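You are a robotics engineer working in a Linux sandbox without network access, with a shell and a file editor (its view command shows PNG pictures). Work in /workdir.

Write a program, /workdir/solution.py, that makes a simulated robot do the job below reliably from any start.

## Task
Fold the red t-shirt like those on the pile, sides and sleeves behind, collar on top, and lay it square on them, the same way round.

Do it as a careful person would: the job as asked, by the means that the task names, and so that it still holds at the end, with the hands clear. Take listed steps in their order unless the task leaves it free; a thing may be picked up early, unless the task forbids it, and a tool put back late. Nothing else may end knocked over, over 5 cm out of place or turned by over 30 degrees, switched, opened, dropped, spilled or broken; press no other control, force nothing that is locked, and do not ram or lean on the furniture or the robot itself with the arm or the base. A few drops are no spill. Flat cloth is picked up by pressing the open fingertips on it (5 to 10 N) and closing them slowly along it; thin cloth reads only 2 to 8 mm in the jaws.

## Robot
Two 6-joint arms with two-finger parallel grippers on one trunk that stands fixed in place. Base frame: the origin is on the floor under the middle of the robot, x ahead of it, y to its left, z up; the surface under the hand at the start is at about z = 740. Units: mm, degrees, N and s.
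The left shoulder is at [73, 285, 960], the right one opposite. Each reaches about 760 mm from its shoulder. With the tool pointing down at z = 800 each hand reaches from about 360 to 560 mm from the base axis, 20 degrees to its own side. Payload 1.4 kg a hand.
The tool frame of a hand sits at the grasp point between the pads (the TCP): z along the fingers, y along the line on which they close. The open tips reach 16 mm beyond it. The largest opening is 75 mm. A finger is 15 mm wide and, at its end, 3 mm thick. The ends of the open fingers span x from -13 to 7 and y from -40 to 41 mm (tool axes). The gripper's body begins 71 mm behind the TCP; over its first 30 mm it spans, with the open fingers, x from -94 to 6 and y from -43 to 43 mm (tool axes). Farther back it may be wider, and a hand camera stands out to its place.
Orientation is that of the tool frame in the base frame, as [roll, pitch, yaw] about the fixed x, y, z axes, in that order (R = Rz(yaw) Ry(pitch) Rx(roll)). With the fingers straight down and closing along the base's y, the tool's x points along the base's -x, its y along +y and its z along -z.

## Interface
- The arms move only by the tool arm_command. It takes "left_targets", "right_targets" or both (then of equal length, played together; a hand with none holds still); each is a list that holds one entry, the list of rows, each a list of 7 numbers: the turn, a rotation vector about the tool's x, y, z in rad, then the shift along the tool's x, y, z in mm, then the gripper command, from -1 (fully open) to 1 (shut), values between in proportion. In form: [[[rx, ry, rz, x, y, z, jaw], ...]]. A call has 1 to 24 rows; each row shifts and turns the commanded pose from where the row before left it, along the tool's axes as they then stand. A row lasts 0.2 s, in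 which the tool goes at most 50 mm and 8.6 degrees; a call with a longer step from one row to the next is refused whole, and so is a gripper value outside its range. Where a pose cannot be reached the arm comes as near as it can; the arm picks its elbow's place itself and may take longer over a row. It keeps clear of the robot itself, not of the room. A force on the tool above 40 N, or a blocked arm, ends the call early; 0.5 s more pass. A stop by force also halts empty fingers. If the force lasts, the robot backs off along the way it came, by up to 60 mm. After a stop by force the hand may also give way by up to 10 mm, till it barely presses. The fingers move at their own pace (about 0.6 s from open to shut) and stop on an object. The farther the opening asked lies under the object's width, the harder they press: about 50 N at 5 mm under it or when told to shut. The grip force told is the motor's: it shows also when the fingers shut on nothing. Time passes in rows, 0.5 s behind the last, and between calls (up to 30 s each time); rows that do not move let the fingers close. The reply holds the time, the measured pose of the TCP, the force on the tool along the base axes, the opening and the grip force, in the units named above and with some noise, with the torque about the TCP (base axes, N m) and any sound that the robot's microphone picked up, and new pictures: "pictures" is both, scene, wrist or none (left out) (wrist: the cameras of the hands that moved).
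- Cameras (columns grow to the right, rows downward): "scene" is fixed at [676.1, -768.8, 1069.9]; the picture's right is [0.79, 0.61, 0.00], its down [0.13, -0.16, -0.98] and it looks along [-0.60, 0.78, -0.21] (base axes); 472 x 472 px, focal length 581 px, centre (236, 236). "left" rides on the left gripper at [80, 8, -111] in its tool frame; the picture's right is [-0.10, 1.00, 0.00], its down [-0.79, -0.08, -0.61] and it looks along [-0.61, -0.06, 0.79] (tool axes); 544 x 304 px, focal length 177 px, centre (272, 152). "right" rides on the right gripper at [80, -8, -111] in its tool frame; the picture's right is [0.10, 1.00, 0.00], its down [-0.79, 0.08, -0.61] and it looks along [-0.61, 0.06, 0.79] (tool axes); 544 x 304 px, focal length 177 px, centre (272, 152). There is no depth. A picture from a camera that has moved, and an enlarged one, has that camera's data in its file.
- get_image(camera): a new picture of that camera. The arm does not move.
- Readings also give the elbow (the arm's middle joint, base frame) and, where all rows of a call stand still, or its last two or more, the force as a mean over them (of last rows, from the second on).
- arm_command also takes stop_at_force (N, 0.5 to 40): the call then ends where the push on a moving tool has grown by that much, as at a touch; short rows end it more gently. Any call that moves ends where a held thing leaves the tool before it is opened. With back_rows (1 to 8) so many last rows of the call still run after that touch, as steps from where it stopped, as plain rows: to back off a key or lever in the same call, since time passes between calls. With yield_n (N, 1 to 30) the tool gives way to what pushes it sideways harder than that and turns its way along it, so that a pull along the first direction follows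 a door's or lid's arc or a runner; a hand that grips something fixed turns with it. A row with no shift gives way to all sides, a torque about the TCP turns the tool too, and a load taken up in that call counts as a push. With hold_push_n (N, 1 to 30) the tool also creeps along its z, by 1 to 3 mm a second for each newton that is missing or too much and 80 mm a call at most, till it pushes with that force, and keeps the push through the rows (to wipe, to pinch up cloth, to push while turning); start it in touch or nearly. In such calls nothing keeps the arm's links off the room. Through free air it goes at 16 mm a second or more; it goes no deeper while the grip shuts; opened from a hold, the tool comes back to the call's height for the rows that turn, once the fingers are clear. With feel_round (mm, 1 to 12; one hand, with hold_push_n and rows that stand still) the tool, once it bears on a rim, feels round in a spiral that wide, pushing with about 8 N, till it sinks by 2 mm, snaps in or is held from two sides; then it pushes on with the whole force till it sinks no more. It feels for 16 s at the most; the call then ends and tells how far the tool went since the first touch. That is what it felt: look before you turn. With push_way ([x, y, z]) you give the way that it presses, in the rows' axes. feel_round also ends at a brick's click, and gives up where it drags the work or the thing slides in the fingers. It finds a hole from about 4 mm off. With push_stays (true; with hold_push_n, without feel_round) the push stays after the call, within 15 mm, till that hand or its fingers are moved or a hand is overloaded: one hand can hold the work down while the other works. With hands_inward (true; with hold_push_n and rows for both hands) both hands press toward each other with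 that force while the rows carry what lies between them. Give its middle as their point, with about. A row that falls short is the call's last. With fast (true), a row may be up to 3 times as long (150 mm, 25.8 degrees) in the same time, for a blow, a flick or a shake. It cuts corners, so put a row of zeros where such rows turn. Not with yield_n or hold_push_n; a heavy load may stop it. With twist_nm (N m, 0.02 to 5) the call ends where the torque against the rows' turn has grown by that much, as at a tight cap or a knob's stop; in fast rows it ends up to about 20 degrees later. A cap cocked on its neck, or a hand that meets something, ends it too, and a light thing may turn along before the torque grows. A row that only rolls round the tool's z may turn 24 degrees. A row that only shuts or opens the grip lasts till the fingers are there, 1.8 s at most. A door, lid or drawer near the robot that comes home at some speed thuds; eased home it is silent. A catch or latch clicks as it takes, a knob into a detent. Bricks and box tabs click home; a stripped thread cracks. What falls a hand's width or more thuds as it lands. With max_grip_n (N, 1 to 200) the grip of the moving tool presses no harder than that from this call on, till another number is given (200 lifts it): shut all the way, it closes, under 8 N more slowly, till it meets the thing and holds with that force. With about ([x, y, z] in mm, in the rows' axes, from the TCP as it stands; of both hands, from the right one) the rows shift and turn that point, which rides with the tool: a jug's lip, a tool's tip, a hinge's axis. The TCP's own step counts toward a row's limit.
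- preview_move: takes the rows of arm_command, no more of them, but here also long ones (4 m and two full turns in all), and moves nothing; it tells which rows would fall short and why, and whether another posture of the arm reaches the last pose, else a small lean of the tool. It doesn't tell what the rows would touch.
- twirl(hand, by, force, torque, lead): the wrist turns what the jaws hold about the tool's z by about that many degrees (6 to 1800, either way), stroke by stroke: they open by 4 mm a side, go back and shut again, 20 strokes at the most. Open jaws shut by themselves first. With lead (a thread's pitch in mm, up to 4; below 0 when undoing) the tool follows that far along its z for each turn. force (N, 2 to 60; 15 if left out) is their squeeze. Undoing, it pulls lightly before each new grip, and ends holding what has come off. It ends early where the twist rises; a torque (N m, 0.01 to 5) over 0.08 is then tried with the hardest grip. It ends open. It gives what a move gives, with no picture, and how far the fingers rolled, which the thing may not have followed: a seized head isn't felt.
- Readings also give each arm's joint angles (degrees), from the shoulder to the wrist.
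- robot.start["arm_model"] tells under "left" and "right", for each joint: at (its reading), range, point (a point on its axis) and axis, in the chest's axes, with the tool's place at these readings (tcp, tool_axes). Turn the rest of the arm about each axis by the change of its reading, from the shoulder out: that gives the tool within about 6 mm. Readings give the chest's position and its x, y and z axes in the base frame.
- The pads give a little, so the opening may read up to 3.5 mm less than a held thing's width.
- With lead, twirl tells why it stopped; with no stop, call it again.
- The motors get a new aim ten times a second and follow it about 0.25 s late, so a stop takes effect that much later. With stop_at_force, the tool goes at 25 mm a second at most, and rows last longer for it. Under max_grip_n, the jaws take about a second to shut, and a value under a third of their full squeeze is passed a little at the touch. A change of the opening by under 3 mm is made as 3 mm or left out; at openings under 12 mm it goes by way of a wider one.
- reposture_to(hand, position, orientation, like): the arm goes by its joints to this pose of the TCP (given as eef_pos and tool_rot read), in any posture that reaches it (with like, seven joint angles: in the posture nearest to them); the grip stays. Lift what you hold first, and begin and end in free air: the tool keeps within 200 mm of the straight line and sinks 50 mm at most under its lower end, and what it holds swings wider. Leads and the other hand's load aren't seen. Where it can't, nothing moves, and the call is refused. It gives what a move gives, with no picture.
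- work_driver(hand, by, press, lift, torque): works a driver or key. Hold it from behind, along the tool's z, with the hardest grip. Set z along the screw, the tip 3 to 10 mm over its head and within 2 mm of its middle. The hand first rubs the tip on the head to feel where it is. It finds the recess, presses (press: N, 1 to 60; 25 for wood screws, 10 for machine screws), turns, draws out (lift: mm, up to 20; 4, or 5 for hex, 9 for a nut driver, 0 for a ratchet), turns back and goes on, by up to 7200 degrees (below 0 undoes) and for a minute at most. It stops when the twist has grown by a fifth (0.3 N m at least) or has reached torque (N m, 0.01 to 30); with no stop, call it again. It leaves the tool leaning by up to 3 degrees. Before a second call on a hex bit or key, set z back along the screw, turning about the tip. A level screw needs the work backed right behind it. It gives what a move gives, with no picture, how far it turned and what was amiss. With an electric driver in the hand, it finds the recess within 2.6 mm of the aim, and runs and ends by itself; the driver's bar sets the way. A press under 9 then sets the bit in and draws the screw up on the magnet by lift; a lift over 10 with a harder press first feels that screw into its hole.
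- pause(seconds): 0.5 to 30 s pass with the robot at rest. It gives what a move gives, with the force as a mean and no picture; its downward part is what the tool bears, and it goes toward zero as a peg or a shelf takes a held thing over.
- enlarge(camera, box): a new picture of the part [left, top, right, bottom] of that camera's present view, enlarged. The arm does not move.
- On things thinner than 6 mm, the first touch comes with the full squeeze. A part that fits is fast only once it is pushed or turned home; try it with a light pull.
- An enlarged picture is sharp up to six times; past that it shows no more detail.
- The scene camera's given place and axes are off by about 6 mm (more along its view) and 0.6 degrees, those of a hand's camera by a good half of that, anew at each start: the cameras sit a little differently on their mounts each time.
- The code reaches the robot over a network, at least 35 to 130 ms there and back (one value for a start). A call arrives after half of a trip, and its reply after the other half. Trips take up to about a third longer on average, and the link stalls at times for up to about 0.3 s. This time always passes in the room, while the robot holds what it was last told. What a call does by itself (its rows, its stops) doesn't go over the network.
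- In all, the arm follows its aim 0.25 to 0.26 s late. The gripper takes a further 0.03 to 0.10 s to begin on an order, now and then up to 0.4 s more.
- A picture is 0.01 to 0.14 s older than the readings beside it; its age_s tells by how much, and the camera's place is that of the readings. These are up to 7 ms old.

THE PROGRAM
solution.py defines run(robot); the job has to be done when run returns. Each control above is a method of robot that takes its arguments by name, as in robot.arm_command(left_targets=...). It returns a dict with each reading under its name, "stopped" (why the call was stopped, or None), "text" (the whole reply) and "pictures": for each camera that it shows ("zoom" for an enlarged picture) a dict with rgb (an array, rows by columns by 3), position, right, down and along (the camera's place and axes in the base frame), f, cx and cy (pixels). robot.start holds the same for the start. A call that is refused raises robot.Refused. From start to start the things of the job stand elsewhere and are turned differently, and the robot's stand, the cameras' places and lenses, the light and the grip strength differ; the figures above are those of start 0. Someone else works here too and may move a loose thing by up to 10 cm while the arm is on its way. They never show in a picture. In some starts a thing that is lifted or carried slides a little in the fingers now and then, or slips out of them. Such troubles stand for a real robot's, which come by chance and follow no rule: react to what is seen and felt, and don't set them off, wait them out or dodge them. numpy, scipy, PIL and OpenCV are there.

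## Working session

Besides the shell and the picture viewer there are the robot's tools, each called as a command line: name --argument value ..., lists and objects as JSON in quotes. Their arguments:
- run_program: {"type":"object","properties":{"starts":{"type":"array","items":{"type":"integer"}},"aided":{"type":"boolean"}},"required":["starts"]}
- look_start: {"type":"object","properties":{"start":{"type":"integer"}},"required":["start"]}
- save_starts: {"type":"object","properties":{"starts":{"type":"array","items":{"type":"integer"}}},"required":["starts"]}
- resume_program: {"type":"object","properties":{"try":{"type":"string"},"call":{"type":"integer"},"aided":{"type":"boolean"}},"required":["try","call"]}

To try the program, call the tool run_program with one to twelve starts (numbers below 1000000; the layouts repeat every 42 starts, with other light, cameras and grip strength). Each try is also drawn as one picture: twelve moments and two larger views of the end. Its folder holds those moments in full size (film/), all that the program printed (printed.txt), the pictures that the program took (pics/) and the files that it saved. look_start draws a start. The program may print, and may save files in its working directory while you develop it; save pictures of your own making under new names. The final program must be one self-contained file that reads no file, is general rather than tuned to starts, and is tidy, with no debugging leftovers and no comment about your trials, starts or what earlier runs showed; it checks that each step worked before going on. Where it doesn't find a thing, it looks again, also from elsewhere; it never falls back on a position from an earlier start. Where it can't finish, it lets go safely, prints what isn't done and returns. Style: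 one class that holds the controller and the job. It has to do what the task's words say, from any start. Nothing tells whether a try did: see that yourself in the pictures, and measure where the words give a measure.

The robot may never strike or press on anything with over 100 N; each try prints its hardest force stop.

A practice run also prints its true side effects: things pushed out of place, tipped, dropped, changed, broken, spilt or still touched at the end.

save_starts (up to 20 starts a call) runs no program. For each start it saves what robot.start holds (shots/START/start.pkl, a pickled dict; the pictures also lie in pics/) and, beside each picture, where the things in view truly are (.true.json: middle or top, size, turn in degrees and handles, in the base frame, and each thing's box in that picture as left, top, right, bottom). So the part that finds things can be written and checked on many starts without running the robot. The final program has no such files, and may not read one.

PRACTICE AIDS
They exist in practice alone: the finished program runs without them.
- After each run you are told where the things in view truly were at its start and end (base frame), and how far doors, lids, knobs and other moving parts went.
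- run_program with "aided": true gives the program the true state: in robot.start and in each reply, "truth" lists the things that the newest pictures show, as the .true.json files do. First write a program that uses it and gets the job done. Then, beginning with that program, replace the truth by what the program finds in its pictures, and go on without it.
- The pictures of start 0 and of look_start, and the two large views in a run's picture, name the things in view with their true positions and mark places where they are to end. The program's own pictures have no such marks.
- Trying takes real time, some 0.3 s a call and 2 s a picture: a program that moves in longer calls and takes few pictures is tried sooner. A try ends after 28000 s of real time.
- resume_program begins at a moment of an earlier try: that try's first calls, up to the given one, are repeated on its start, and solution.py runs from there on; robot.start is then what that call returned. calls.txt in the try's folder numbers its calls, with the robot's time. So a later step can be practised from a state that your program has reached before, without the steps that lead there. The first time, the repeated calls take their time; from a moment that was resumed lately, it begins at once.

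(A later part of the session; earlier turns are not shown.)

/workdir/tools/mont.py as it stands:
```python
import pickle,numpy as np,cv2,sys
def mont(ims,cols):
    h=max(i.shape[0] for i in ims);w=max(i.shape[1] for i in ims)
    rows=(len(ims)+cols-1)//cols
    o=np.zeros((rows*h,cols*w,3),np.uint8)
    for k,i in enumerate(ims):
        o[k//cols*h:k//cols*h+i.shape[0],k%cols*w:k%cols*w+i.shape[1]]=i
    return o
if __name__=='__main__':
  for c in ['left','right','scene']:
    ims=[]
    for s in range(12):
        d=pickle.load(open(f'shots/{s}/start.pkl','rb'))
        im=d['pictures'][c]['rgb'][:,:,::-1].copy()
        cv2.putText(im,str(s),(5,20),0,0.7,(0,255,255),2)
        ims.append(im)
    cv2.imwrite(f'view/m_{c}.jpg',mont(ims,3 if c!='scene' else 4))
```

run_program --starts '[108,109,110,111,112,113,114,115,116,117,118,119]' --aided true

```text
start 108: the program ran to its end; ended at 253 s after 149 calls; force stops 0; side effects: none; picture: runs/015_start108/film.png
truly, at the start (base frame, mm): red t-shirt middle [423.0, -358.0, 776.0], its own corners (two of the hem, then the upper outer ends) [[403.0, -281.0, 745.0], [425.0, -351.0, 745.0], [335.0, -425.0, 745.0], [488.0, -290.0, 745.0]], the middle of its top edge [415.0, -446.0, 749.0], 20% lying open; folded red t-shirt middle [356.0, -27.0, 771.0], turned -93.0 degrees; folded red t-shirt middle [366.0, -27.0, 750.0], turned -95.0 degrees; shirt basket middle [413.0, -357.0, 780.0], turned -169.0 degrees
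truly, at the end (base frame, mm): red t-shirt middle [354.0, -37.0, 800.0], its own corners (two of the hem, then the upper outer ends) [[484.0, 31.0, 767.0], [424.0, -84.0, 783.0], [313.0, -26.0, 814.0], [330.0, 38.0, 800.0]], the middle of its top edge [423.0, -34.0, 829.0], 24% lying open; shirt basket middle [406.0, -353.0, 780.0], turned -170.0 degrees; folded red t-shirt middle [356.0, -27.0, 771.0], turned -93.0 degrees; folded red t-shirt middle [366.0, -27.0, 750.0], turned -95.0 degrees

start 109: the program ran to its end; ended at 270 s after 156 calls; force stops 0; side effects: none; picture: runs/015_start109/film.png
truly, at the start (base frame, mm): red t-shirt middle [429.0, -284.0, 776.0], its own corners (two of the hem, then the upper outer ends) [[410.0, -208.0, 745.0], [431.0, -277.0, 745.0], [342.0, -352.0, 745.0], [494.0, -216.0, 745.0]], the middle of its top edge [422.0, -372.0, 749.0], 20% lying open; shirt basket middle [420.0, -283.0, 780.0], turned -169.0 degrees; folded red t-shirt middle [359.0, -10.0, 771.0], turned -84.0 degrees; folded red t-shirt middle [371.0, -1.0, 750.0], turned -86.0 degrees
truly, at the end (base frame, mm): red t-shirt middle [363.0, -11.0, 799.0], its own corners (two of the hem, then the upper outer ends) [[476.0, 40.0, 798.0], [448.0, -64.0, 789.0], [313.0, -6.0, 807.0], [354.0, 26.0, 797.0]], the middle of its top edge [471.0, -10.0, 792.0], 26% lying open; shirt basket middle [414.0, -281.0, 780.0], turned -168.0 degrees; folded red t-shirt middle [359.0, -10.0, 771.0], turned -84.0 degrees; folded red t-shirt middle [371.0, -1.0, 750.0], turned -86.0 degrees

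start 110: the program ran to its end; ended at 60 s after 31 calls; force stops 0; side effects: none; picture: runs/015_start110/film.png
truly, at the start (base frame, mm): red t-shirt middle [434.0, -308.0, 776.0], its own corners (two of the hem, then the upper outer ends) [[451.0, -231.0, 745.0], [440.0, -303.0, 745.0], [326.0, -329.0, 745.0], [523.0, -276.0, 745.0]], the middle of its top edge [389.0, -383.0, 749.0], 21% lying open; folded red t-shirt middle [361.0, -13.0, 771.0], turned -87.0 degrees; folded red t-shirt middle [372.0, -7.0, 750.0], turned -89.0 degrees; shirt basket middle [426.0, -303.0, 780.0], turned 164.0 degrees
truly, at the end (base frame, mm): red t-shirt middle [434.0, -308.0, 776.0], its own corners (two of the hem, then the upper outer ends) [[451.0, -231.0, 745.0], [440.0, -303.0, 745.0], [326.0, -329.0, 745.0], [523.0, -276.0, 745.0]], the middle of its top edge [389.0, -383.0, 749.0], 21% lying open; shirt basket middle [426.0, -303.0, 780.0], turned 164.0 degrees; folded red t-shirt middle [361.0, -13.0, 771.0], turned -87.0 degrees; folded red t-shirt middle [372.0, -7.0, 750.0], turned -89.0 degrees

start 111: the program ran to its end; ended at 220 s after 142 calls; force stops 0; side effects: none; picture: runs/015_start111/film.png
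truly, at the start (base frame, mm): red t-shirt middle [459.0, -307.0, 776.0], its own corners (two of the hem, then the upper outer ends) [[445.0, -229.0, 745.0], [462.0, -300.0, 745.0], [367.0, -368.0, 745.0], [529.0, -243.0, 745.0]], the middle of its top edge [446.0, -394.0, 749.0], 21% lying open; folded red t-shirt middle [357.0, -8.0, 771.0], turned -100.0 degrees; folded red t-shirt middle [366.0, -11.0, 750.0], turned -102.0 degrees; shirt basket middle [449.0, -305.0, 780.0], turned -173.0 degrees
truly, at the end (base frame, mm): red t-shirt middle [359.0, 6.0, 802.0], its own corners (two of the hem, then the upper outer ends) [[493.0, 34.0, 771.0], [403.0, -43.0, 783.0], [295.0, -54.0, 799.0], [359.0, 25.0, 802.0]], the middle of its top edge [396.0, -31.0, 820.0], 27% lying open; shirt basket middle [450.0, -301.0, 780.0], turned -173.0 degrees; folded red t-shirt middle [357.0, -8.0, 771.0], turned -100.0 degrees; folded red t-shirt middle [366.0, -11.0, 750.0], turned -102.0 degrees

start 112: the program ran to its end; ended at 207 s after 110 calls; force stops 0; side effects: party tee is still touched; picture: runs/015_start112/film.png
truly, at the start (base frame, mm): red t-shirt middle [435.0, -354.0, 776.0], its own corners (two of the hem, then the upper outer ends) [[423.0, -276.0, 745.0], [438.0, -347.0, 745.0], [341.0, -412.0, 745.0], [507.0, -293.0, 745.0]], the middle of its top edge [419.0, -440.0, 749.0], 21% lying open; folded red t-shirt middle [350.0, -20.0, 771.0], turned -92.0 degrees; folded red t-shirt middle [360.0, -19.0, 750.0], turned -94.0 degrees; shirt basket middle [425.0, -352.0, 780.0], turned -175.0 degrees
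truly, at the end (base frame, mm): red t-shirt middle [409.0, -297.0, 752.0], its own corners (two of the hem, then the upper outer ends) [[473.0, -48.0, 742.0], [374.0, -292.0, 749.0], [370.0, -340.0, 745.0], [326.0, -307.0, 765.0]], the middle of its top edge [283.0, -398.0, 742.0], 37% lying open; folded red t-shirt middle [350.0, -20.0, 771.0], turned -92.0 degrees; folded red t-shirt middle [360.0, -19.0, 750.0], turned -94.0 degrees; shirt basket middle [326.0, -835.0, 780.0], turned 116.0 degrees

start 113: the program ran to its end; ended at 251 s after 149 calls; force stops 0; side effects: none; picture: runs/015_start113/film.png
truly, at the start (base frame, mm): red t-shirt middle [398.0, -322.0, 776.0], its own corners (two of the hem, then the upper outer ends) [[391.0, -243.0, 745.0], [401.0, -315.0, 745.0], [301.0, -375.0, 745.0], [473.0, -265.0, 745.0]], the middle of its top edge [377.0, -407.0, 749.0], 21% lying open; folded red t-shirt middle [372.0, -17.0, 771.0], turned -86.0 degrees; shirt basket middle [388.0, -319.0, 780.0], turned -178.0 degrees; folded red t-shirt middle [385.0, -10.0, 750.0], turned -89.0 degrees
truly, at the end (base frame, mm): red t-shirt middle [375.0, -23.0, 802.0], its own corners (two of the hem, then the upper outer ends) [[473.0, 95.0, 755.0], [462.0, -71.0, 789.0], [336.0, -37.0, 799.0], [344.0, 24.0, 799.0]], the middle of its top edge [450.0, 4.0, 815.0], 23% lying open; shirt basket middle [383.0, -320.0, 780.0], turned -179.0 degrees; folded red t-shirt middle [372.0, -17.0, 771.0], turned -86.0 degrees; folded red t-shirt middle [385.0, -10.0, 750.0], turned -89.0 degrees

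start 114: the program ran to its end; ended at 268 s after 148 calls; force stops 0; side effects: none; picture: runs/015_start114/film.png
truly, at the start (base frame, mm): red t-shirt middle [444.0, -332.0, 776.0], its own corners (two of the hem, then the upper outer ends) [[413.0, -259.0, 745.0], [444.0, -324.0, 745.0], [367.0, -411.0, 745.0], [498.0, -255.0, 745.0]], the middle of its top edge [449.0, -420.0, 749.0], 20% lying open; folded red t-shirt middle [362.0, -36.0, 771.0], turned -83.0 degrees; folded red t-shirt middle [373.0, -27.0, 750.0], turned -86.0 degrees; shirt basket middle [434.0, -332.0, 780.0], turned -161.0 degrees
truly, at the end (base frame, mm): red t-shirt middle [343.0, -64.0, 797.0], its own corners (two of the hem, then the upper outer ends) [[330.0, 89.0, 744.0], [389.0, 70.0, 783.0], [301.0, -107.0, 783.0], [334.0, -133.0, 769.0]], the middle of its top edge [364.0, -27.0, 820.0], 26% lying open; shirt basket middle [431.0, -334.0, 780.0], turned -162.0 degrees; folded red t-shirt middle [362.0, -36.0, 771.0], turned -83.0 degrees; folded red t-shirt middle [373.0, -27.0, 750.0], turned -86.0 degrees
truly, parts that move: room light switch turns from -12 (shut) to 12 (open) degrees: 12 at the start, 12 to 12 on the way, 12 at the end

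start 115: the program ran to its end; ended at 298 s after 177 calls; force stops 0; side effects: none; picture: runs/015_start115/film.png
truly, at the start (base frame, mm): red t-shirt middle [465.0, -341.0, 776.0], its own corners (two of the hem, then the upper outer ends) [[490.0, -266.0, 745.0], [471.0, -336.0, 745.0], [355.0, -350.0, 745.0], [557.0, -319.0, 745.0]], the middle of its top edge [412.0, -411.0, 749.0], 21% lying open; folded red t-shirt middle [354.0, -16.0, 771.0], turned -95.0 degrees; folded red t-shirt middle [364.0, -17.0, 750.0], turned -97.0 degrees; shirt basket middle [457.0, -335.0, 780.0], turned 158.0 degrees
truly, at the end (base frame, mm): red t-shirt middle [356.0, -30.0, 806.0], its own corners (two of the hem, then the upper outer ends) [[440.0, 3.0, 783.0], [450.0, -37.0, 787.0], [323.0, -104.0, 799.0], [336.0, 27.0, 803.0]], the middle of its top edge [391.0, -22.0, 840.0], 21% lying open; shirt basket middle [452.0, -333.0, 780.0], turned 158.0 degrees; folded red t-shirt middle [354.0, -16.0, 771.0], turned -95.0 degrees; folded red t-shirt middle [364.0, -17.0, 750.0], turned -97.0 degrees
truly, parts that move: room light switch turns from -12 (shut) to 12 (open) degrees: 12 at the start, 12 to 12 on the way, 12 at the end

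start 116: the program ran to its end; ended at 263 s after 164 calls; force stops 0; side effects: none; picture: runs/015_start116/film.png
truly, at the start (base frame, mm): red t-shirt middle [451.0, -322.0, 776.0], its own corners (two of the hem, then the upper outer ends) [[435.0, -244.0, 745.0], [453.0, -314.0, 745.0], [360.0, -384.0, 745.0], [519.0, -257.0, 745.0]], the middle of its top edge [439.0, -408.0, 749.0], 21% lying open; shirt basket middle [441.0, -320.0, 780.0], turned -172.0 degrees; folded red t-shirt middle [347.0, 2.0, 771.0], turned -85.0 degrees; folded red t-shirt middle [359.0, 10.0, 750.0], turned -87.0 degrees
truly, at the end (base frame, mm): red t-shirt middle [345.0, 9.0, 802.0], its own corners (two of the hem, then the upper outer ends) [[453.0, 20.0, 783.0], [434.0, -2.0, 784.0], [293.0, -25.0, 798.0], [325.0, 91.0, 782.0]], the middle of its top edge [391.0, 15.0, 849.0], 19% lying open; shirt basket middle [435.0, -322.0, 780.0], turned -172.0 degrees; folded red t-shirt middle [347.0, 2.0, 771.0], turned -85.0 degrees; folded red t-shirt middle [359.0, 10.0, 750.0], turned -87.0 degrees
truly, parts that move: white card box lid turns from 90 (shut) to 0 (open) degrees: 0 at the start, 0 to 0 on the way, 0 at the end; white card box back wall turns from 90 (shut) to 0 (open) degrees: -0 at the start, -0 to -0 on the way, -0 at the end; room light switch turns from -12 (shut) to 12 (open) degrees: 12 at the start, 12 to 12 on the way, 12 at the end

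start 117: the program ran to its end; ended at 298 s after 177 calls; force stops 0; side effects: none; picture: runs/015_start117/film.png
truly, at the start (base frame, mm): red t-shirt middle [389.0, -297.0, 776.0], its own corners (two of the hem, then the upper outer ends) [[379.0, -219.0, 745.0], [392.0, -290.0, 745.0], [295.0, -354.0, 745.0], [462.0, -237.0, 745.0]], the middle of its top edge [372.0, -383.0, 749.0], 20% lying open; shirt basket middle [380.0, -295.0, 780.0], turned -176.0 degrees; folded red t-shirt middle [349.0, -28.0, 771.0], turned -86.0 degrees; folded red t-shirt middle [361.0, -21.0, 750.0], turned -88.0 degrees
truly, at the end (base frame, mm): red t-shirt middle [363.0, -23.0, 800.0], its own corners (two of the hem, then the upper outer ends) [[476.0, 39.0, 767.0], [441.0, -66.0, 783.0], [349.0, -24.0, 792.0], [348.0, 47.0, 798.0]], the middle of its top edge [456.0, -21.0, 796.0], 23% lying open; shirt basket middle [377.0, -297.0, 780.0], turned -176.0 degrees; folded red t-shirt middle [349.0, -28.0, 771.0], turned -86.0 degrees; folded red t-shirt middle [361.0, -21.0, 750.0], turned -88.0 degrees
truly, parts that move: white card box right front ear turns from 90 (shut) to 0 (open) degrees: -0 at the start, -0 to -0 on the way, -0 at the end; white card box right side turns from 90 (shut) to 0 (open) degrees: -0 at the start, -0 to -0 on the way, -0 at the end; white card box front wall turns from 90 (shut) to 0 (open) degrees: -0 at the start, -0 to -0 on the way, -0 at the end; white card box lid turns from 90 (shut) to 0 (open) degrees: 0 at the start, 0 to 0 on the way, 0 at the end; white card box back wall turns from 90 (shut) to 0 (open) degrees: -0 at the start, -0 to -0 on the way, -0 at the end

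start 118: the program ran to its end; ended at 219 s after 126 calls; force stops 0; side effects: party tee is still touched; picture: runs/015_start118/film.png
truly, at the start (base frame, mm): red t-shirt middle [453.0, -323.0, 776.0], its own corners (two of the hem, then the upper outer ends) [[469.0, -245.0, 745.0], [458.0, -317.0, 745.0], [345.0, -345.0, 745.0], [541.0, -290.0, 745.0]], the middle of its top edge [408.0, -399.0, 749.0], 20% lying open; folded red t-shirt middle [358.0, -9.0, 771.0], turned -93.0 degrees; folded red t-shirt middle [368.0, -9.0, 750.0], turned -95.0 degrees; shirt basket middle [444.0, -318.0, 780.0], turned 165.0 degrees
truly, at the end (base frame, mm): red t-shirt middle [454.0, -311.0, 754.0], its own corners (two of the hem, then the upper outer ends) [[577.0, -112.0, 742.0], [644.0, -283.0, 747.0], [411.0, -382.0, 763.0], [393.0, -328.0, 770.0]], the middle of its top edge [303.0, -388.0, 742.0], 40% lying open; folded red t-shirt middle [358.0, -9.0, 771.0], turned -93.0 degrees; folded red t-shirt middle [368.0, -9.0, 750.0], turned -95.0 degrees

start 119: the program ran to its end; ended at 123 s after 74 calls; force stops 1, the hardest at 40 N; side effects: party tee is still touched; picture: runs/015_start119/film.png
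truly, at the start (base frame, mm): red t-shirt middle [425.0, -319.0, 776.0], its own corners (two of the hem, then the upper outer ends) [[418.0, -240.0, 745.0], [428.0, -312.0, 745.0], [328.0, -372.0, 745.0], [500.0, -262.0, 745.0]], the middle of its top edge [404.0, -404.0, 749.0], 20% lying open; folded red t-shirt middle [364.0, -43.0, 771.0], turned -83.0 degrees; shirt basket middle [416.0, -317.0, 780.0], turned -178.0 degrees; folded red t-shirt middle [375.0, -33.0, 750.0], turned -85.0 degrees
truly, at the end (base frame, mm): red t-shirt middle [420.0, -359.0, 747.0], its own corners (two of the hem, then the upper outer ends) [[556.0, -125.0, 758.0], [348.0, -311.0, 757.0], [464.0, -556.0, 756.0], [237.0, -212.0, 745.0]], the middle of its top edge [289.0, -466.0, 742.0], 64% lying open; folded red t-shirt middle [375.0, -33.0, 750.0], turned -85.0 degrees; folded red t-shirt middle [364.0, -43.0, 771.0], turned -83.0 degrees; shirt basket middle [326.0, -838.0, 780.0], turned 115.0 degrees
```

```bash
cd /workdir && cp solution.py dev/exp15.py && for n in 108 109 110 111 112 113; do echo "== $n"; cut -c1-210 runs/015_start$n/log.txt | grep -v "cal off" | tail -n 42; done
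```

```text
== 108
0 cal A0
56 pile Place(middle=array([353.6, -26.2, 779. ]), angle=-2.8624038696289062) [-4.5 -0.3  8. ] 0.13759613037109375
84 heap corner 2 error [-8.1 12.9  1. ]
95 heap pinch r [ 232.4 -779.4  756.1] [ 3.4 -1.8 -3. ] lean 6 r 509 t 4.0 5.2 3.0 53.3
108 hang corner 0 error [-3.  -4.5  9.9]
112 hang caught 3.0 [25.7  2.9  0.7] span 393.572154706201
112 lay aim Place(middle=array([ 297. , -400.6,  740. ]), angle=36.0)
117 lay ready [ 253.4   -5.9 1067.7] [ 170.8 -405.9 1066.3] [[267, 11, 1059], [175, -167, 912], [171, -404, 1068], [205, -105, 771], [161, -340, 864]]
121 lay laid [566.2 -67.6 755.7] [ 479.6 -477.8  760.1] [[569, -46, 744], [364, -226, 756], [487, -477, 758], [241, -138, 745], [296, -393, 742]]
129 first open 0.68 neck [ 290.7 -406.4  740. ] 36.0 misfit 0.49 err [ -6.4 -13.5  -2. ] [[438, 133, 4], [166, 102, 16], [118, -172, 18], [118, 246, 5], [13, 7, 2]]
129 first edges [133. 194. 213. 129.  77.  -0.  -0.  -0.] [135. 211. 249. 215. 150. 122.   0.   0.]
147 sleeve3 pinch r [ 278.6 -171.7  757.2] [ -0.   -1.7 -12.2] lean 1 r 253 t 4.4 7.8 3.5 40.0
162 strip open 0.37 neck [ 294.4 -400.7  740. ] 29.6 misfit 0.38 err [ 3.3 -8.8 -2. ] [[332, 213, 5], [153, 50, 9], [128, 14, 10], [94, 44, 22], [1, 9, 2]]
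162 strip edges [69. 78. 85. 89. 44. -0. -0. -0.] [ 58.  62.  75.  84. 112. 157.   0.   0.]
162 strip w [76. 72.]
175 drag pinch r [ 279.1 -349.6  759.6] [  4.1   3.6 -13.9] lean 1 r 225 t 8.6 8.7 8.4 10.3
176 drag squeeze 4.6 52.6
184 dragged open 0.37 neck [ 266.3 -375.5  740. ] 20.3 misfit 0.29 err [ 1.2 -3.7 -2. ] [[309, 228, 10], [148, 44, 9], [126, 8, 9], [87, 49, 16], [0, 4, 2]]
184 dragged edges [72. 82. 90. 87. 49. -0. -0. -0.] [58. 65. 78. 92. 87.  0.  0.  0.]
193 lift pinch l [ 267.3 -313.9  757.8] [ 0.9 -8.6 -5.6] lean 39 r 648 t 3.6 6.2 2.4 49.0
197 lift pinch r [ 311.  -424.2  759.4] [  5.7   5.5 -13.7] lean 2 r 280 t 3.6 8.3 3.5 56.1
198 lift span 112.34430193935403 {'left': np.float64(-92.16827294976834), 'right': np.float64(-65.36021712407405)}
206 over hangs [ 414.7   24.6 1191.6] [ 410.6  -87.  1194.1] [[480, 9, 805], [434, -72, 797], [417, -30, 1077], [458, 22, 1070], [395, -35, 1197]]
208 low low [255.6  35.5 981.7] [246.6 -72.7 985.2] [[478, 19, 776], [426, -78, 789], [270, -20, 854], [295, 30, 846], [235, -18, 984]]
211 low set [425.2  24.9 809.1] [419.5 -81.6 809.9] [[485, 32, 767], [426, -83, 783], [320, -25, 818], [335, 39, 802], [408, -27, 821]]
222 end {'name': 'red t-shirt', 'centre': [354.0, -37.0, 800.0], 'corners': [[289.0, 57.0, 799.0], [288.0, -146.0, 779.0], [447.0, -92.0, 797.0], [477.0, 39.0, 771.0]], 'top_z': 833.0, 'own_corners': [[484.0, 3
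249 back [-7.8 -0.4  0. ] -0.8997447203344056 [406.0, -353.0, 780.0] [413.0, -357.0, 780.0]
== 109
0 cal A1
55 pile Place(middle=array([352.3,  -9.5, 779. ]), angle=6.340191841125488) [-7.8 -3.   8. ] 0.3401918411254883
91 heap corner 2 error [-4.2 11.5  1. ]
100 heap pinch r [ 236.  -785.4  756.9] [ 4.3 -2.8 -3.3] lean 7 r 516 t 4.8 8.4 3.2 49.5
118 hang corner 0 error [ 3.5 -5.9  5.7]
122 hang caught 2.9 [20.2 -0.1 -8.9] span 398.2542322179104
122 lay aim Place(middle=array([ 297. , -396.1,  740. ]), angle=36.0)
127 lay ready [ 253.9    1.1 1068.3] [ 167.7 -408.3 1064.9] [[261, 16, 1068], [173, -178, 910], [164, -400, 1067], [191, -118, 765], [163, -350, 868]]
130 lay laid [563.1 -67.3 757.2] [ 480.6 -481.   760.9] [[566, -47, 757], [370, -229, 756], [482, -475, 762], [237, -146, 746], [304, -398, 742]]
135 first open 0.68 neck [ 297.2 -408.6  740. ] 38.0 misfit 0.55 err [ -6.9 -10.2  -2. ] [[442, 117, 6], [168, 96, 16], [105, -166, 22], [114, 244, 6], [12, 4, 2]]
135 first edges [137. 195. 175. 128.  79.  27.  -0.  -0.] [135. 212. 242. 208. 148. 137. 125.   0.]
153 sleeve3 pinch r [ 278.3 -173.7  757.8] [  0.2  -1.4 -13.1] lean 1 r 252 t 4.4 8.8 3.4 52.7
166 strip open 0.38 neck [ 303.3 -409.6  740. ] 36.3 misfit 0.24 err [ 2.1 -6.1 -2. ] [[370, 179, 2], [156, 44, 12], [138, 16, 7], [121, 44, 15], [2, 6, 2]]
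166 strip edges [ 73.  88. 104. 109.  57.  -0.  -0.  -0.] [ 62.  65.  72.  76.  84. 126. 163.   0.]
166 strip w [78. 72.]
181 drag pinch r [ 288.6 -357.7  759.1] [  6.8   3.7 -13.6] lean 2 r 236 t 8.4 7.9 8.5 8.9
182 drag squeeze 8.5 8.9
188 dragged open 0.39 neck [ 262.4 -376.3  740. ] 21.2 misfit 0.26 err [-0.7 -7.8 -2. ] [[332, 218, 2], [153, 49, 12], [137, 19, 7], [115, 52, 13], [4, 7, 2]]
188 dragged edges [69. 84. 90. 94. 50. -0. -0. -0.] [ 66.  71.  80.  88. 106. 184. 179.   0.]
202 lift pinch l [ 265.4 -313.8  758.4] [ 11.7 -26.7  -2.4] lean 43 r 647 t 9.1 6.9 7.8 6.2
203 lift squeeze 7.8 5.9
212 lift pinch r [ 307.7 -423.   761.6] [  1.8   2.5 -16. ] lean 1 r 277 t 9.0 8.2 8.4 7.1
213 lift squeeze 8.4 7.4
215 lift span 88.94659170526685 {'left': np.float64(-92.30264927478788), 'right': np.float64(-65.30283845270796)}
223 over hangs [ 403.6   40.3 1188.7] [ 416.3  -47.8 1192.9] [[460, 12, 812], [461, -35, 801], [405, 14, 1083], [446, 59, 1073], [395, -12, 1185]]
226 low low [249.7  25.4 983. ] [252.6 -60.4 981.5] [[465, 33, 813], [448, -59, 792], [263, 2, 856], [309, 25, 851], [233, -21, 976]]
228 low set [413.4  38.3 810.5] [423.3 -45.5 810.9] [[468, 27, 801], [451, -59, 788], [316, -1, 809], [356, 30, 796], [403, -8, 811]]
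242 end {'name': 'red t-shirt', 'centre': [363.0, -11.0, 799.0], 'corners': [[275.0, 67.0, 805.0], [302.0, -122.0, 797.0], [473.0, -57.0, 799.0], [458.0, 81.0, 785.0]], 'top_z': 832.0, 'own_corners': [[476.0, 4
267 back [-6.6  2.5  0. ] 0.23997256030675018 [414.0, -281.0, 780.0] [420.0, -283.0, 780.0]
== 110
0 cal A0
Traceback (most recent call last):
  File "/workdir/dev/lab.py", line 45, in run
    try: cls(robot).job()
         ~~~~~~~~~~~~~~^^
  File "solution.py", line 57, in job
    s.tag='pile'; s.pile=pile=s.find_pile(mark+vec(50,0,0)); P=s.things['pile']; s.say(pile,pile.middle-P['centre']-s.off,pile.angle-P['yaw']-90); s.rest('left')
                              ~~~~~~~~~~~^^^^^^^^^^^^^^^^^^
  File "/workdir/dev/core.py", line 524, in find_pile
    found = printed_patch(chart(self.look("left", area(near, half, half, PILE_TOP)), PILE_TOP)[0])
                                                  ~~~~^^^^^^^^^^^^^^^^^^^^^^^^^^^^
  File "/workdir/dev/core.py", line 317, in area
    return region(Place(middle, 0), (-half_x, half_x), (-half_y, half_y), z)
  File "/workdir/dev/core.py", line 322, in region
    return np.array([spot(place, u, v, z) for u in np.linspace(*along, 5) for v in np.linspace(*across, 7)])
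                     ~~~~^^^^^^^^^^^^^^^^
  File "/workdir/dev/core.py", line 256, in spot
    return level(place.middle + u * heading(place.angle) + v * heading(place.angle + 90), z)
                 ~~~~~~~~~~~~~^~~~~~~~~~~~~~~~~~~~~~~~~~
ValueError: operands could not be broadcast together with shapes (2,) (3,) 
== 111
0 cal A1
56 pile Place(middle=array([352.5, -11.4, 779. ]), angle=-9.659896850585938) [-6.9 -2.8  8. ] 0.3401031494140625
85 heap corner 2 error [-6.4  7.6  1. ]
94 heap pinch r [ 230.7 -783.1  756.9] [ 2.2 -3.9 -7.2] lean 6 r 512 t 4.5 6.2 3.1 47.4
110 hang corner 0 error [-1.6 -4.6  8.7]
114 hang caught 2.6 [ 17.9   3.7 -17.1] span 402.72276977106037
114 lay aim Place(middle=array([ 297., -392.,  740.]), angle=36.0)
119 lay ready [ 257.6   -0.6 1070.6] [ 168.  -403.9 1062.4] [[259, 12, 1079], [174, -165, 907], [168, -398, 1060], [223, -108, 761], [166, -337, 858]]
122 lay laid [563.8 -57.6 750.2] [ 480.4 -482.1  762.4] [[562, -44, 759], [370, -226, 760], [482, -479, 758], [239, -141, 746], [299, -394, 743]]
130 first open 0.7 neck [ 291.6 -406.1  740. ] 36.2 misfit 0.53 err [ -7.7 -12.5  -3. ] [[445, 127, 7], [170, 98, 19], [111, -173, 19], [115, 245, 6], [14, 6, 3]]
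130 first edges [142. 186. 223. 138.  85.  -0.  -0.  -0.] [132. 212. 245. 212. 153. 124.   0.   0.]
146 sleeve3 pinch r [ 285.9 -186.   757.2] [  1.3  -0.8 -14.2] lean 0 r 253 t 3.8 8.5 3.3 56.2
155 strip open 0.41 neck [ 282.1 -383.5  740. ] 31.6 misfit 0.17 err [ 1.7 -3.9 -2. ] [[428, 112, 16], [164, 61, 19], [133, 2, 14], [101, 48, 16], [1, 4, 2]]
155 strip edges [ 84.  98. 110. 115.  66.   7.  -0.  -0.] [ 66.  73.  80.  85.  96. 107. 115. 122.]
155 strip w [91. 72.]
169 lift pinch l [ 268.8 -324.2  760.7] [ 12.2 -27.2  -1.7] lean 45 r 658 t 8.4 8.2 2.0 55.8
172 lift pinch r [ 335.2 -415.9  758.8] [ -1.7  -1.3 -16.4] lean 0 r 299 t 3.8 7.9 2.2 43.1
173 lift span 85.06332423113689 {'left': np.float64(-107.2977952455315), 'right': np.float64(-65.24784519232611)}
180 over hangs [ 420.8  -17.  1188.9] [ 401.3  -74.5 1182.3] [[484, -41, 813], [404, -39, 788], [444, -86, 1000], [480, -52, 1046], [387, -49, 1148]]
183 low low [239.3  63.5 985. ] [243.6 -25.  989.2] [[494, 25, 786], [404, -43, 783], [294, -44, 806], [333, 32, 860], [220, 2, 954]]
186 low set [433.   20.9 810.8] [422.7 -70.4 810.5] [[495, 32, 770], [405, -44, 783], [298, -56, 800], [363, 24, 802], [403, -34, 819]]
193 end {'name': 'red t-shirt', 'centre': [359.0, 6.0, 802.0], 'corners': [[251.0, -78.0, 798.0], [418.0, -91.0, 801.0], [488.0, 66.0, 777.0], [332.0, 124.0, 792.0]], 'top_z': 844.0, 'own_corners': [[493.0, 34.
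216 back [-0.1  0.5  0. ] -0.6605358268816817 [450.0, -301.0, 780.0] [449.0, -305.0, 780.0]
== 112
122 lay aim Place(middle=array([ 297. , -393.4,  740. ]), angle=36.0)
128 lay ready [ 255.6    3.  1069.8] [ 167.8 -403.4 1064.1] [[262, 16, 1067], [176, -169, 906], [167, -399, 1063], [200, -103, 769], [163, -335, 865]]
131 lay laid [563.2 -61.4 754.8] [ 480.1 -478.9  758.4] [[565, -42, 752], [360, -229, 757], [483, -476, 757], [234, -147, 745], [303, -398, 743]]
136 first open 0.67 neck [ 297.  -408.9  740. ] 38.1 misfit 0.63 err [ -6.4 -11.1  -3. ] [[441, 128, 7], [161, 102, 17], [106, -168, 18], [113, 245, 5], [12, 5, 3]]
136 first edges [150. 201. 177. 131.  80.  -0.  -0.  -0.] [132. 211. 244. 212. 151.   0.   0.   0.]
152 sleeve3 pinch r [ 277.3 -173.8  758. ] [  0.4  -0.4 -13.4] lean 1 r 251 t 3.2 6.4 3.5 50.6
163 strip open 0.38 neck [ 300.  -406.7  740. ] 36.0 misfit 0.21 err [-2.3 -5.8 -2. ] [[350, 192, 2], [149, 40, 10], [119, 5, 5], [106, 41, 28], [5, 3, 2]]
163 strip edges [ 76.  92. 102. 103.  52.  -0.  -0.  -0.] [ 62.  62.  70.  78.  92. 137. 167.   0.]
163 strip w [82. 72.]
176 drag pinch r [ 283.8 -354.8  761. ] [  5.1   3.  -15.6] lean 2 r 230 t 8.4 9.0 6.5 7.5
177 drag squeeze 3.0 58.2
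184 dragged open 0.38 neck [ 275.3 -375.5  740. ] 23.5 misfit 0.27 err [-1.  -5.6 -2. ] [[314, 224, 2], [141, 45, 10], [114, 7, 5], [95, 54, 21], [3, 5, 2]]
184 dragged edges [77. 92. 96. 97. 44. -0. -0. -0.] [ 65.  71.  80.  90. 127. 116.   0.   0.]
194 lift pinch l [ 273.  -316.7  760.4] [  8.4 -17.4  -3.2] lean 45 r 652 t 5.4 6.7 2.2 58.3
  stopped lift stopped in row 11 (right hand): the held thing left the tool; the commanded pose is now the measured one
Traceback (most recent call last):
  File "/workdir/dev/lab.py", line 45, in run
    try: cls(robot).job()
         ~~~~~~~~~~~~~~^^
  File "solution.py", line 106, in job
    s.say('w',w); s.zlay(*(s.take_top(N,58,58,56.) if plan=='A1' else s.take_top(N,w[1]-14,w[0]-14,50.)))
                                                                      ~~~~~~~~~~^^^^^^^^^^^^^^^^^^^^^^^
  File "solution.py", line 35, in take_top
    s.tag='lift'; s.try_pinch(lambda i:{'left':s.squarely('left',pt(vl,i),bearing('left',pt(vl))),'right':s.squarely('right',pt(-vr,i),N.angle-65)},op)
                  ~~~~~~~~~~~^^^^^^^^^^^^^^^^^^^^^^^^^^^^^^^^^^^^^^^^^^^^^^^^^^^^^^^^^^^^^^^^^^^^^^^^^^^^^^^^^^^^^^^^^^^^^^^^^^^^^^^^^^^^^^^^^^^^^^^^^^
  File "solution.py", line 15, in try_pinch
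    if s.pinch(make(i),op if i==0 else 56.,7. if i==0 else 10.): return
       ~~~~~~~^^^^^^^^^^^^^^^^^^^^^^^^^^^^^^^^^^^^^^^^^^^^^^^^^
  File "/workdir/dev/core.py", line 585, in pinch
    self.shut_on(hand, push)
    ~~~~~~~~~~~~^^^^^^^^^^^^
  File "/workdir/dev/lab.py", line 37, in shut_on
    p0=s.pose(h)[0]; t=s.state['time']; super().shut_on(h,push)
                                        ~~~~~~~~~~~~~~~^^^^^^^^
  File "/workdir/dev/core.py", line 591, in shut_on
    self.send({hand: [[0.0] * 6 + [1 - 2 * float(o) / WIDEST] for o in jaws]},
    ~~~~~~~~~^^^^^^^^^^^^^^^^^^^^^^^^^^^^^^^^^^^^^^^^^^^^^^^^^^^^^^^^^^^^^^^^^
  File "/workdir/dev/core.py", line 373, in send
    raise Setback(reply["stopped"].split(";")[0])
core.Setback: stopped in row 11 (right hand): the held thing left the tool
== 113
0 cal A0
57 pile Place(middle=array([366.8, -15.2, 779. ]), angle=3.301865577697754) [-7.3 -1.6  8. ] -0.6981344223022461
92 heap corner 2 error [-9.1  7.5  1. ]
105 heap pinch r [ 228.6 -789.6  755.1] [ 4.1 -6.4 -2.4] lean 9 r 518 t 9.4 7.5 3.0 46.6
120 hang corner 0 error [ 8.5 -0.2  7.1]
124 hang caught 2.3 [ 23.3   3.8 -17.7] span 396.48555351933317
124 lay aim Place(middle=array([ 297. , -396.1,  740. ]), angle=36.0)
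130 lay ready [ 254.5   -0.  1071.1] [ 168.7 -401.7 1064.5] [[262, 18, 1079], [184, -174, 907], [172, -401, 1062], [218, -113, 764], [176, -344, 863]]
133 lay laid [564.  -64.3 756.9] [ 480.4 -478.3  758.7] [[560, -38, 757], [367, -231, 759], [484, -477, 750], [237, -144, 746], [301, -397, 742]]
138 first open 0.7 neck [ 293.5 -405.   740. ] 36.5 misfit 0.65 err [-7.6 -8.4 -2. ] [[440, 134, 3], [164, 96, 19], [112, -171, 11], [110, 244, 7], [11, 2, 2]]
138 first edges [167. 211. 197. 143.  89.  -0.  -0.  -0.] [131. 214. 240. 209. 151.   0.   0.   0.]
155 sleeve3 pinch r [ 279.3 -168.6  757.5] [  2.6  -0.6 -13.9] lean 1 r 256 t 4.4 9.3 3.5 55.5
166 strip open 0.37 neck [ 298.5 -399.7  740. ] 32.9 misfit 0.19 err [-0.6 -4.1 -2. ] [[356, 186, 2], [151, 43, 9], [119, 12, 7], [111, 34, 20], [3, 3, 2]]
166 strip edges [ 82.  92.  94. 104.  52.  -0.  -0.  -0.] [ 61.  60.  70.  77.  87. 135. 174.   0.]
166 strip w [88. 72.]
174 drag pinch r [ 283.6 -350.8  758.9] [  5.3   2.1 -14.5] lean 2 r 229 t 4.4 7.4 3.9 55.0
182 dragged open 0.38 neck [ 270.5 -374.7  740. ] 23.4 misfit 0.21 err [ 0.4 -5.1 -2. ] [[335, 206, 2], [147, 42, 9], [120, 11, 7], [106, 40, 15], [2, 5, 2]]
182 dragged edges [81. 95. 98. 97. 54. -0. -0. -0.] [64. 65. 73. 81. 99.  0.  0.  0.]
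192 lift pinch l [ 266.5 -313.8  759.5] [  1.5 -15.7  -4.8] lean 39 r 648 t 4.4 7.0 2.3 42.4
196 lift pinch r [ 327.5 -430.1  758.6] [  4.8   4.3 -14. ] lean 1 r 297 t 4.4 8.0 3.5 45.8
197 lift span 114.66252296963974 {'left': np.float64(-94.76638851011873), 'right': np.float64(-65.53219893760192)}
206 over hangs [ 420.6   47.2 1189.7] [ 428.1  -70.1 1196. ] [[485, 70, 802], [454, -63, 807], [466, -18, 1068], [462, 59, 1057], [392, -4, 1186]]
209 low low [260.5  35.9 983.9] [263.  -74.2 981.6] [[478, 90, 760], [458, -64, 794], [315, -25, 855], [316, 35, 839], [227, -8, 981]]
212 low set [434.4  42.3 809.8] [440.  -66.8 812.5] [[476, 101, 756], [463, -68, 788], [340, -34, 801], [349, 27, 799], [424, 1, 832]]
219 end {'name': 'red t-shirt', 'centre': [375.0, -23.0, 802.0], 'corners': [[298.0, 67.0, 807.0], [346.0, -133.0, 807.0], [467.0, -93.0, 791.0], [474.0, 98.0, 766.0]], 'top_z': 841.0, 'own_corners': [[473.0, 9
246 back [-6.  -0.3  0. ] -0.13756800504036382 [383.0, -320.0, 780.0] [388.0, -319.0, 780.0]
```

```bash
cd /workdir && ls runs/015_start108 runs/015_start109 | grep -v pkl | tr '\n' ' '; cat tools/m.py tools/ch.py
```

```text
runs/015_start108: 01_cal.png 02_cal.png 03_cal.png 04_cal.png 05_cal.png 06_cal.png 07_cal.png 08_cal.png 09_cal.png 10_cal.png 11_cal.png 12_cal.png 13_pile.png 14_basket.png 15_basket.png 16_aside.png 17_aside.png 18_heap.png 19_hang.png 20_hang.png 21_hang.png 22_hang.png 23_first.png 24_sleeve2.png 25_strip.png 26_strip_scene.png 27_dragged.png 28_lift_scene.png 29_over.png 30_over.png 31_over_scene.png 32_low.png 33_low.png 34_low_scene.png 35_low_scene.png 36_end.png 37_end_scene.png 38_back.png 39_back.png 40_back.png 41_back.png calls.txt film film.png log.txt pics printed.txt solution.py trace.txt  runs/015_start109: 01_cal.png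 02_cal.png 03_cal.png 04_cal.png 05_cal.png 06_cal.png 07_cal.png 08_cal.png 09_cal.png 10_cal.png 11_cal.png 12_cal.png 13_pile.png 14_basket.png 15_basket.png 16_aside.png 17_aside.png 18_heap.png 19_hang.png 20_hang.png 21_hang.png 22_hang.png 23_hang.png 24_hang.png 25_hang.png 26_first.png 27_sleeve2.png 28_strip.png 29_strip_scene.png 30_dragged.png 31_lift_scene.png 32_over.png 33_over.png 34_over_scene.png 35_low.png 36_low.png 37_low_scene.png 38_low_scene.png 39_end.png 40_end_scene.png 41_back.png 42_back.png 43_back.png 44_back.png calls.txt film film.png log.txt pics printed.txt solution.py trace.txt import sys,cv2,numpy as np,glob
sys.path.insert(0,'/workdir/tools')
from mont import mont
cols=int(sys.argv[1]); sc=float(sys.argv[2]); ims=[]
for f in sys.argv[3:]:
    im=cv2.imread(f)
    if im is None: continue
    if im.shape[0]==472: im=cv2.resize(im,(304,304),interpolation=cv2.INTER_AREA)
    im=cv2.resize(im,None,fx=sc,fy=sc,interpolation=cv2.INTER_CUBIC if sc>1 else cv2.INTER_AREA)
    cv2.putText(im,'/'.join(f.split('/')[-2:])[:-4],(4,14),0,0.45,(0,255,255),1); ims.append(im)
cv2.imwrite('/workdir/view/m.jpg',mont(ims,cols),[1,88])
"""charts of saved views: ch.py cols scale files"""
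import sys,pickle; sys.path[:0]=['/workdir/dev','/workdir/tools']
from core import *
def load(f):
    d=pickle.load(open(f.replace('.png','.pkl'),'rb')); d['view']=View(**d['view']); return d
def px(p): return (int(p[0]-CHART_ORIGIN[0]),int(p[1]-CHART_ORIGIN[1]))
def crop(im,x=(170,740),y=(-690,-60)): return np.ascontiguousarray(im[y[0]+1060:y[1]+1060,x[0]-100:x[1]-100].transpose(1,0,2)[::-1,::-1,::-1])
def grid(ims,cols,scale,names=None):
    ims=[cv2.resize(i,None,fx=scale,fy=scale,interpolation=cv2.INTER_AREA) for i in ims]
    if names:
        for i,n in zip(ims,names): cv2.putText(i,n,(3,13),0,.45,(0,255,255),1)
    ims+=[0*ims[0]]*(-len(ims)%cols); cv2.imwrite('/workdir/view/m.jpg',np.vstack([np.hstack(ims[i:i+cols]) for i in range(0,len(ims),cols)]),[1,88])
def name(f): return f.split('start')[-1][:-4]
if __name__=='__main__':
    ims=[]
    for f in sys.argv[3:]:
        d=load(f); end='_end' in f; rgb=chart(d['view'],800 if end else TABLE+4)[0]; T=d['things'].get('shirt')
        if T:
            for c in T['own_corners']+[T['neck']]: cv2.circle(rgb,px(np.array(c)+d['off']),3,(0,255,0),1)
        ims.append(crop(rgb,(190,550),(-220,160)) if end else crop(rgb))
    grid(ims,int(sys.argv[1]),float(sys.argv[2]),[name(f) for f in sys.argv[3:]])
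```

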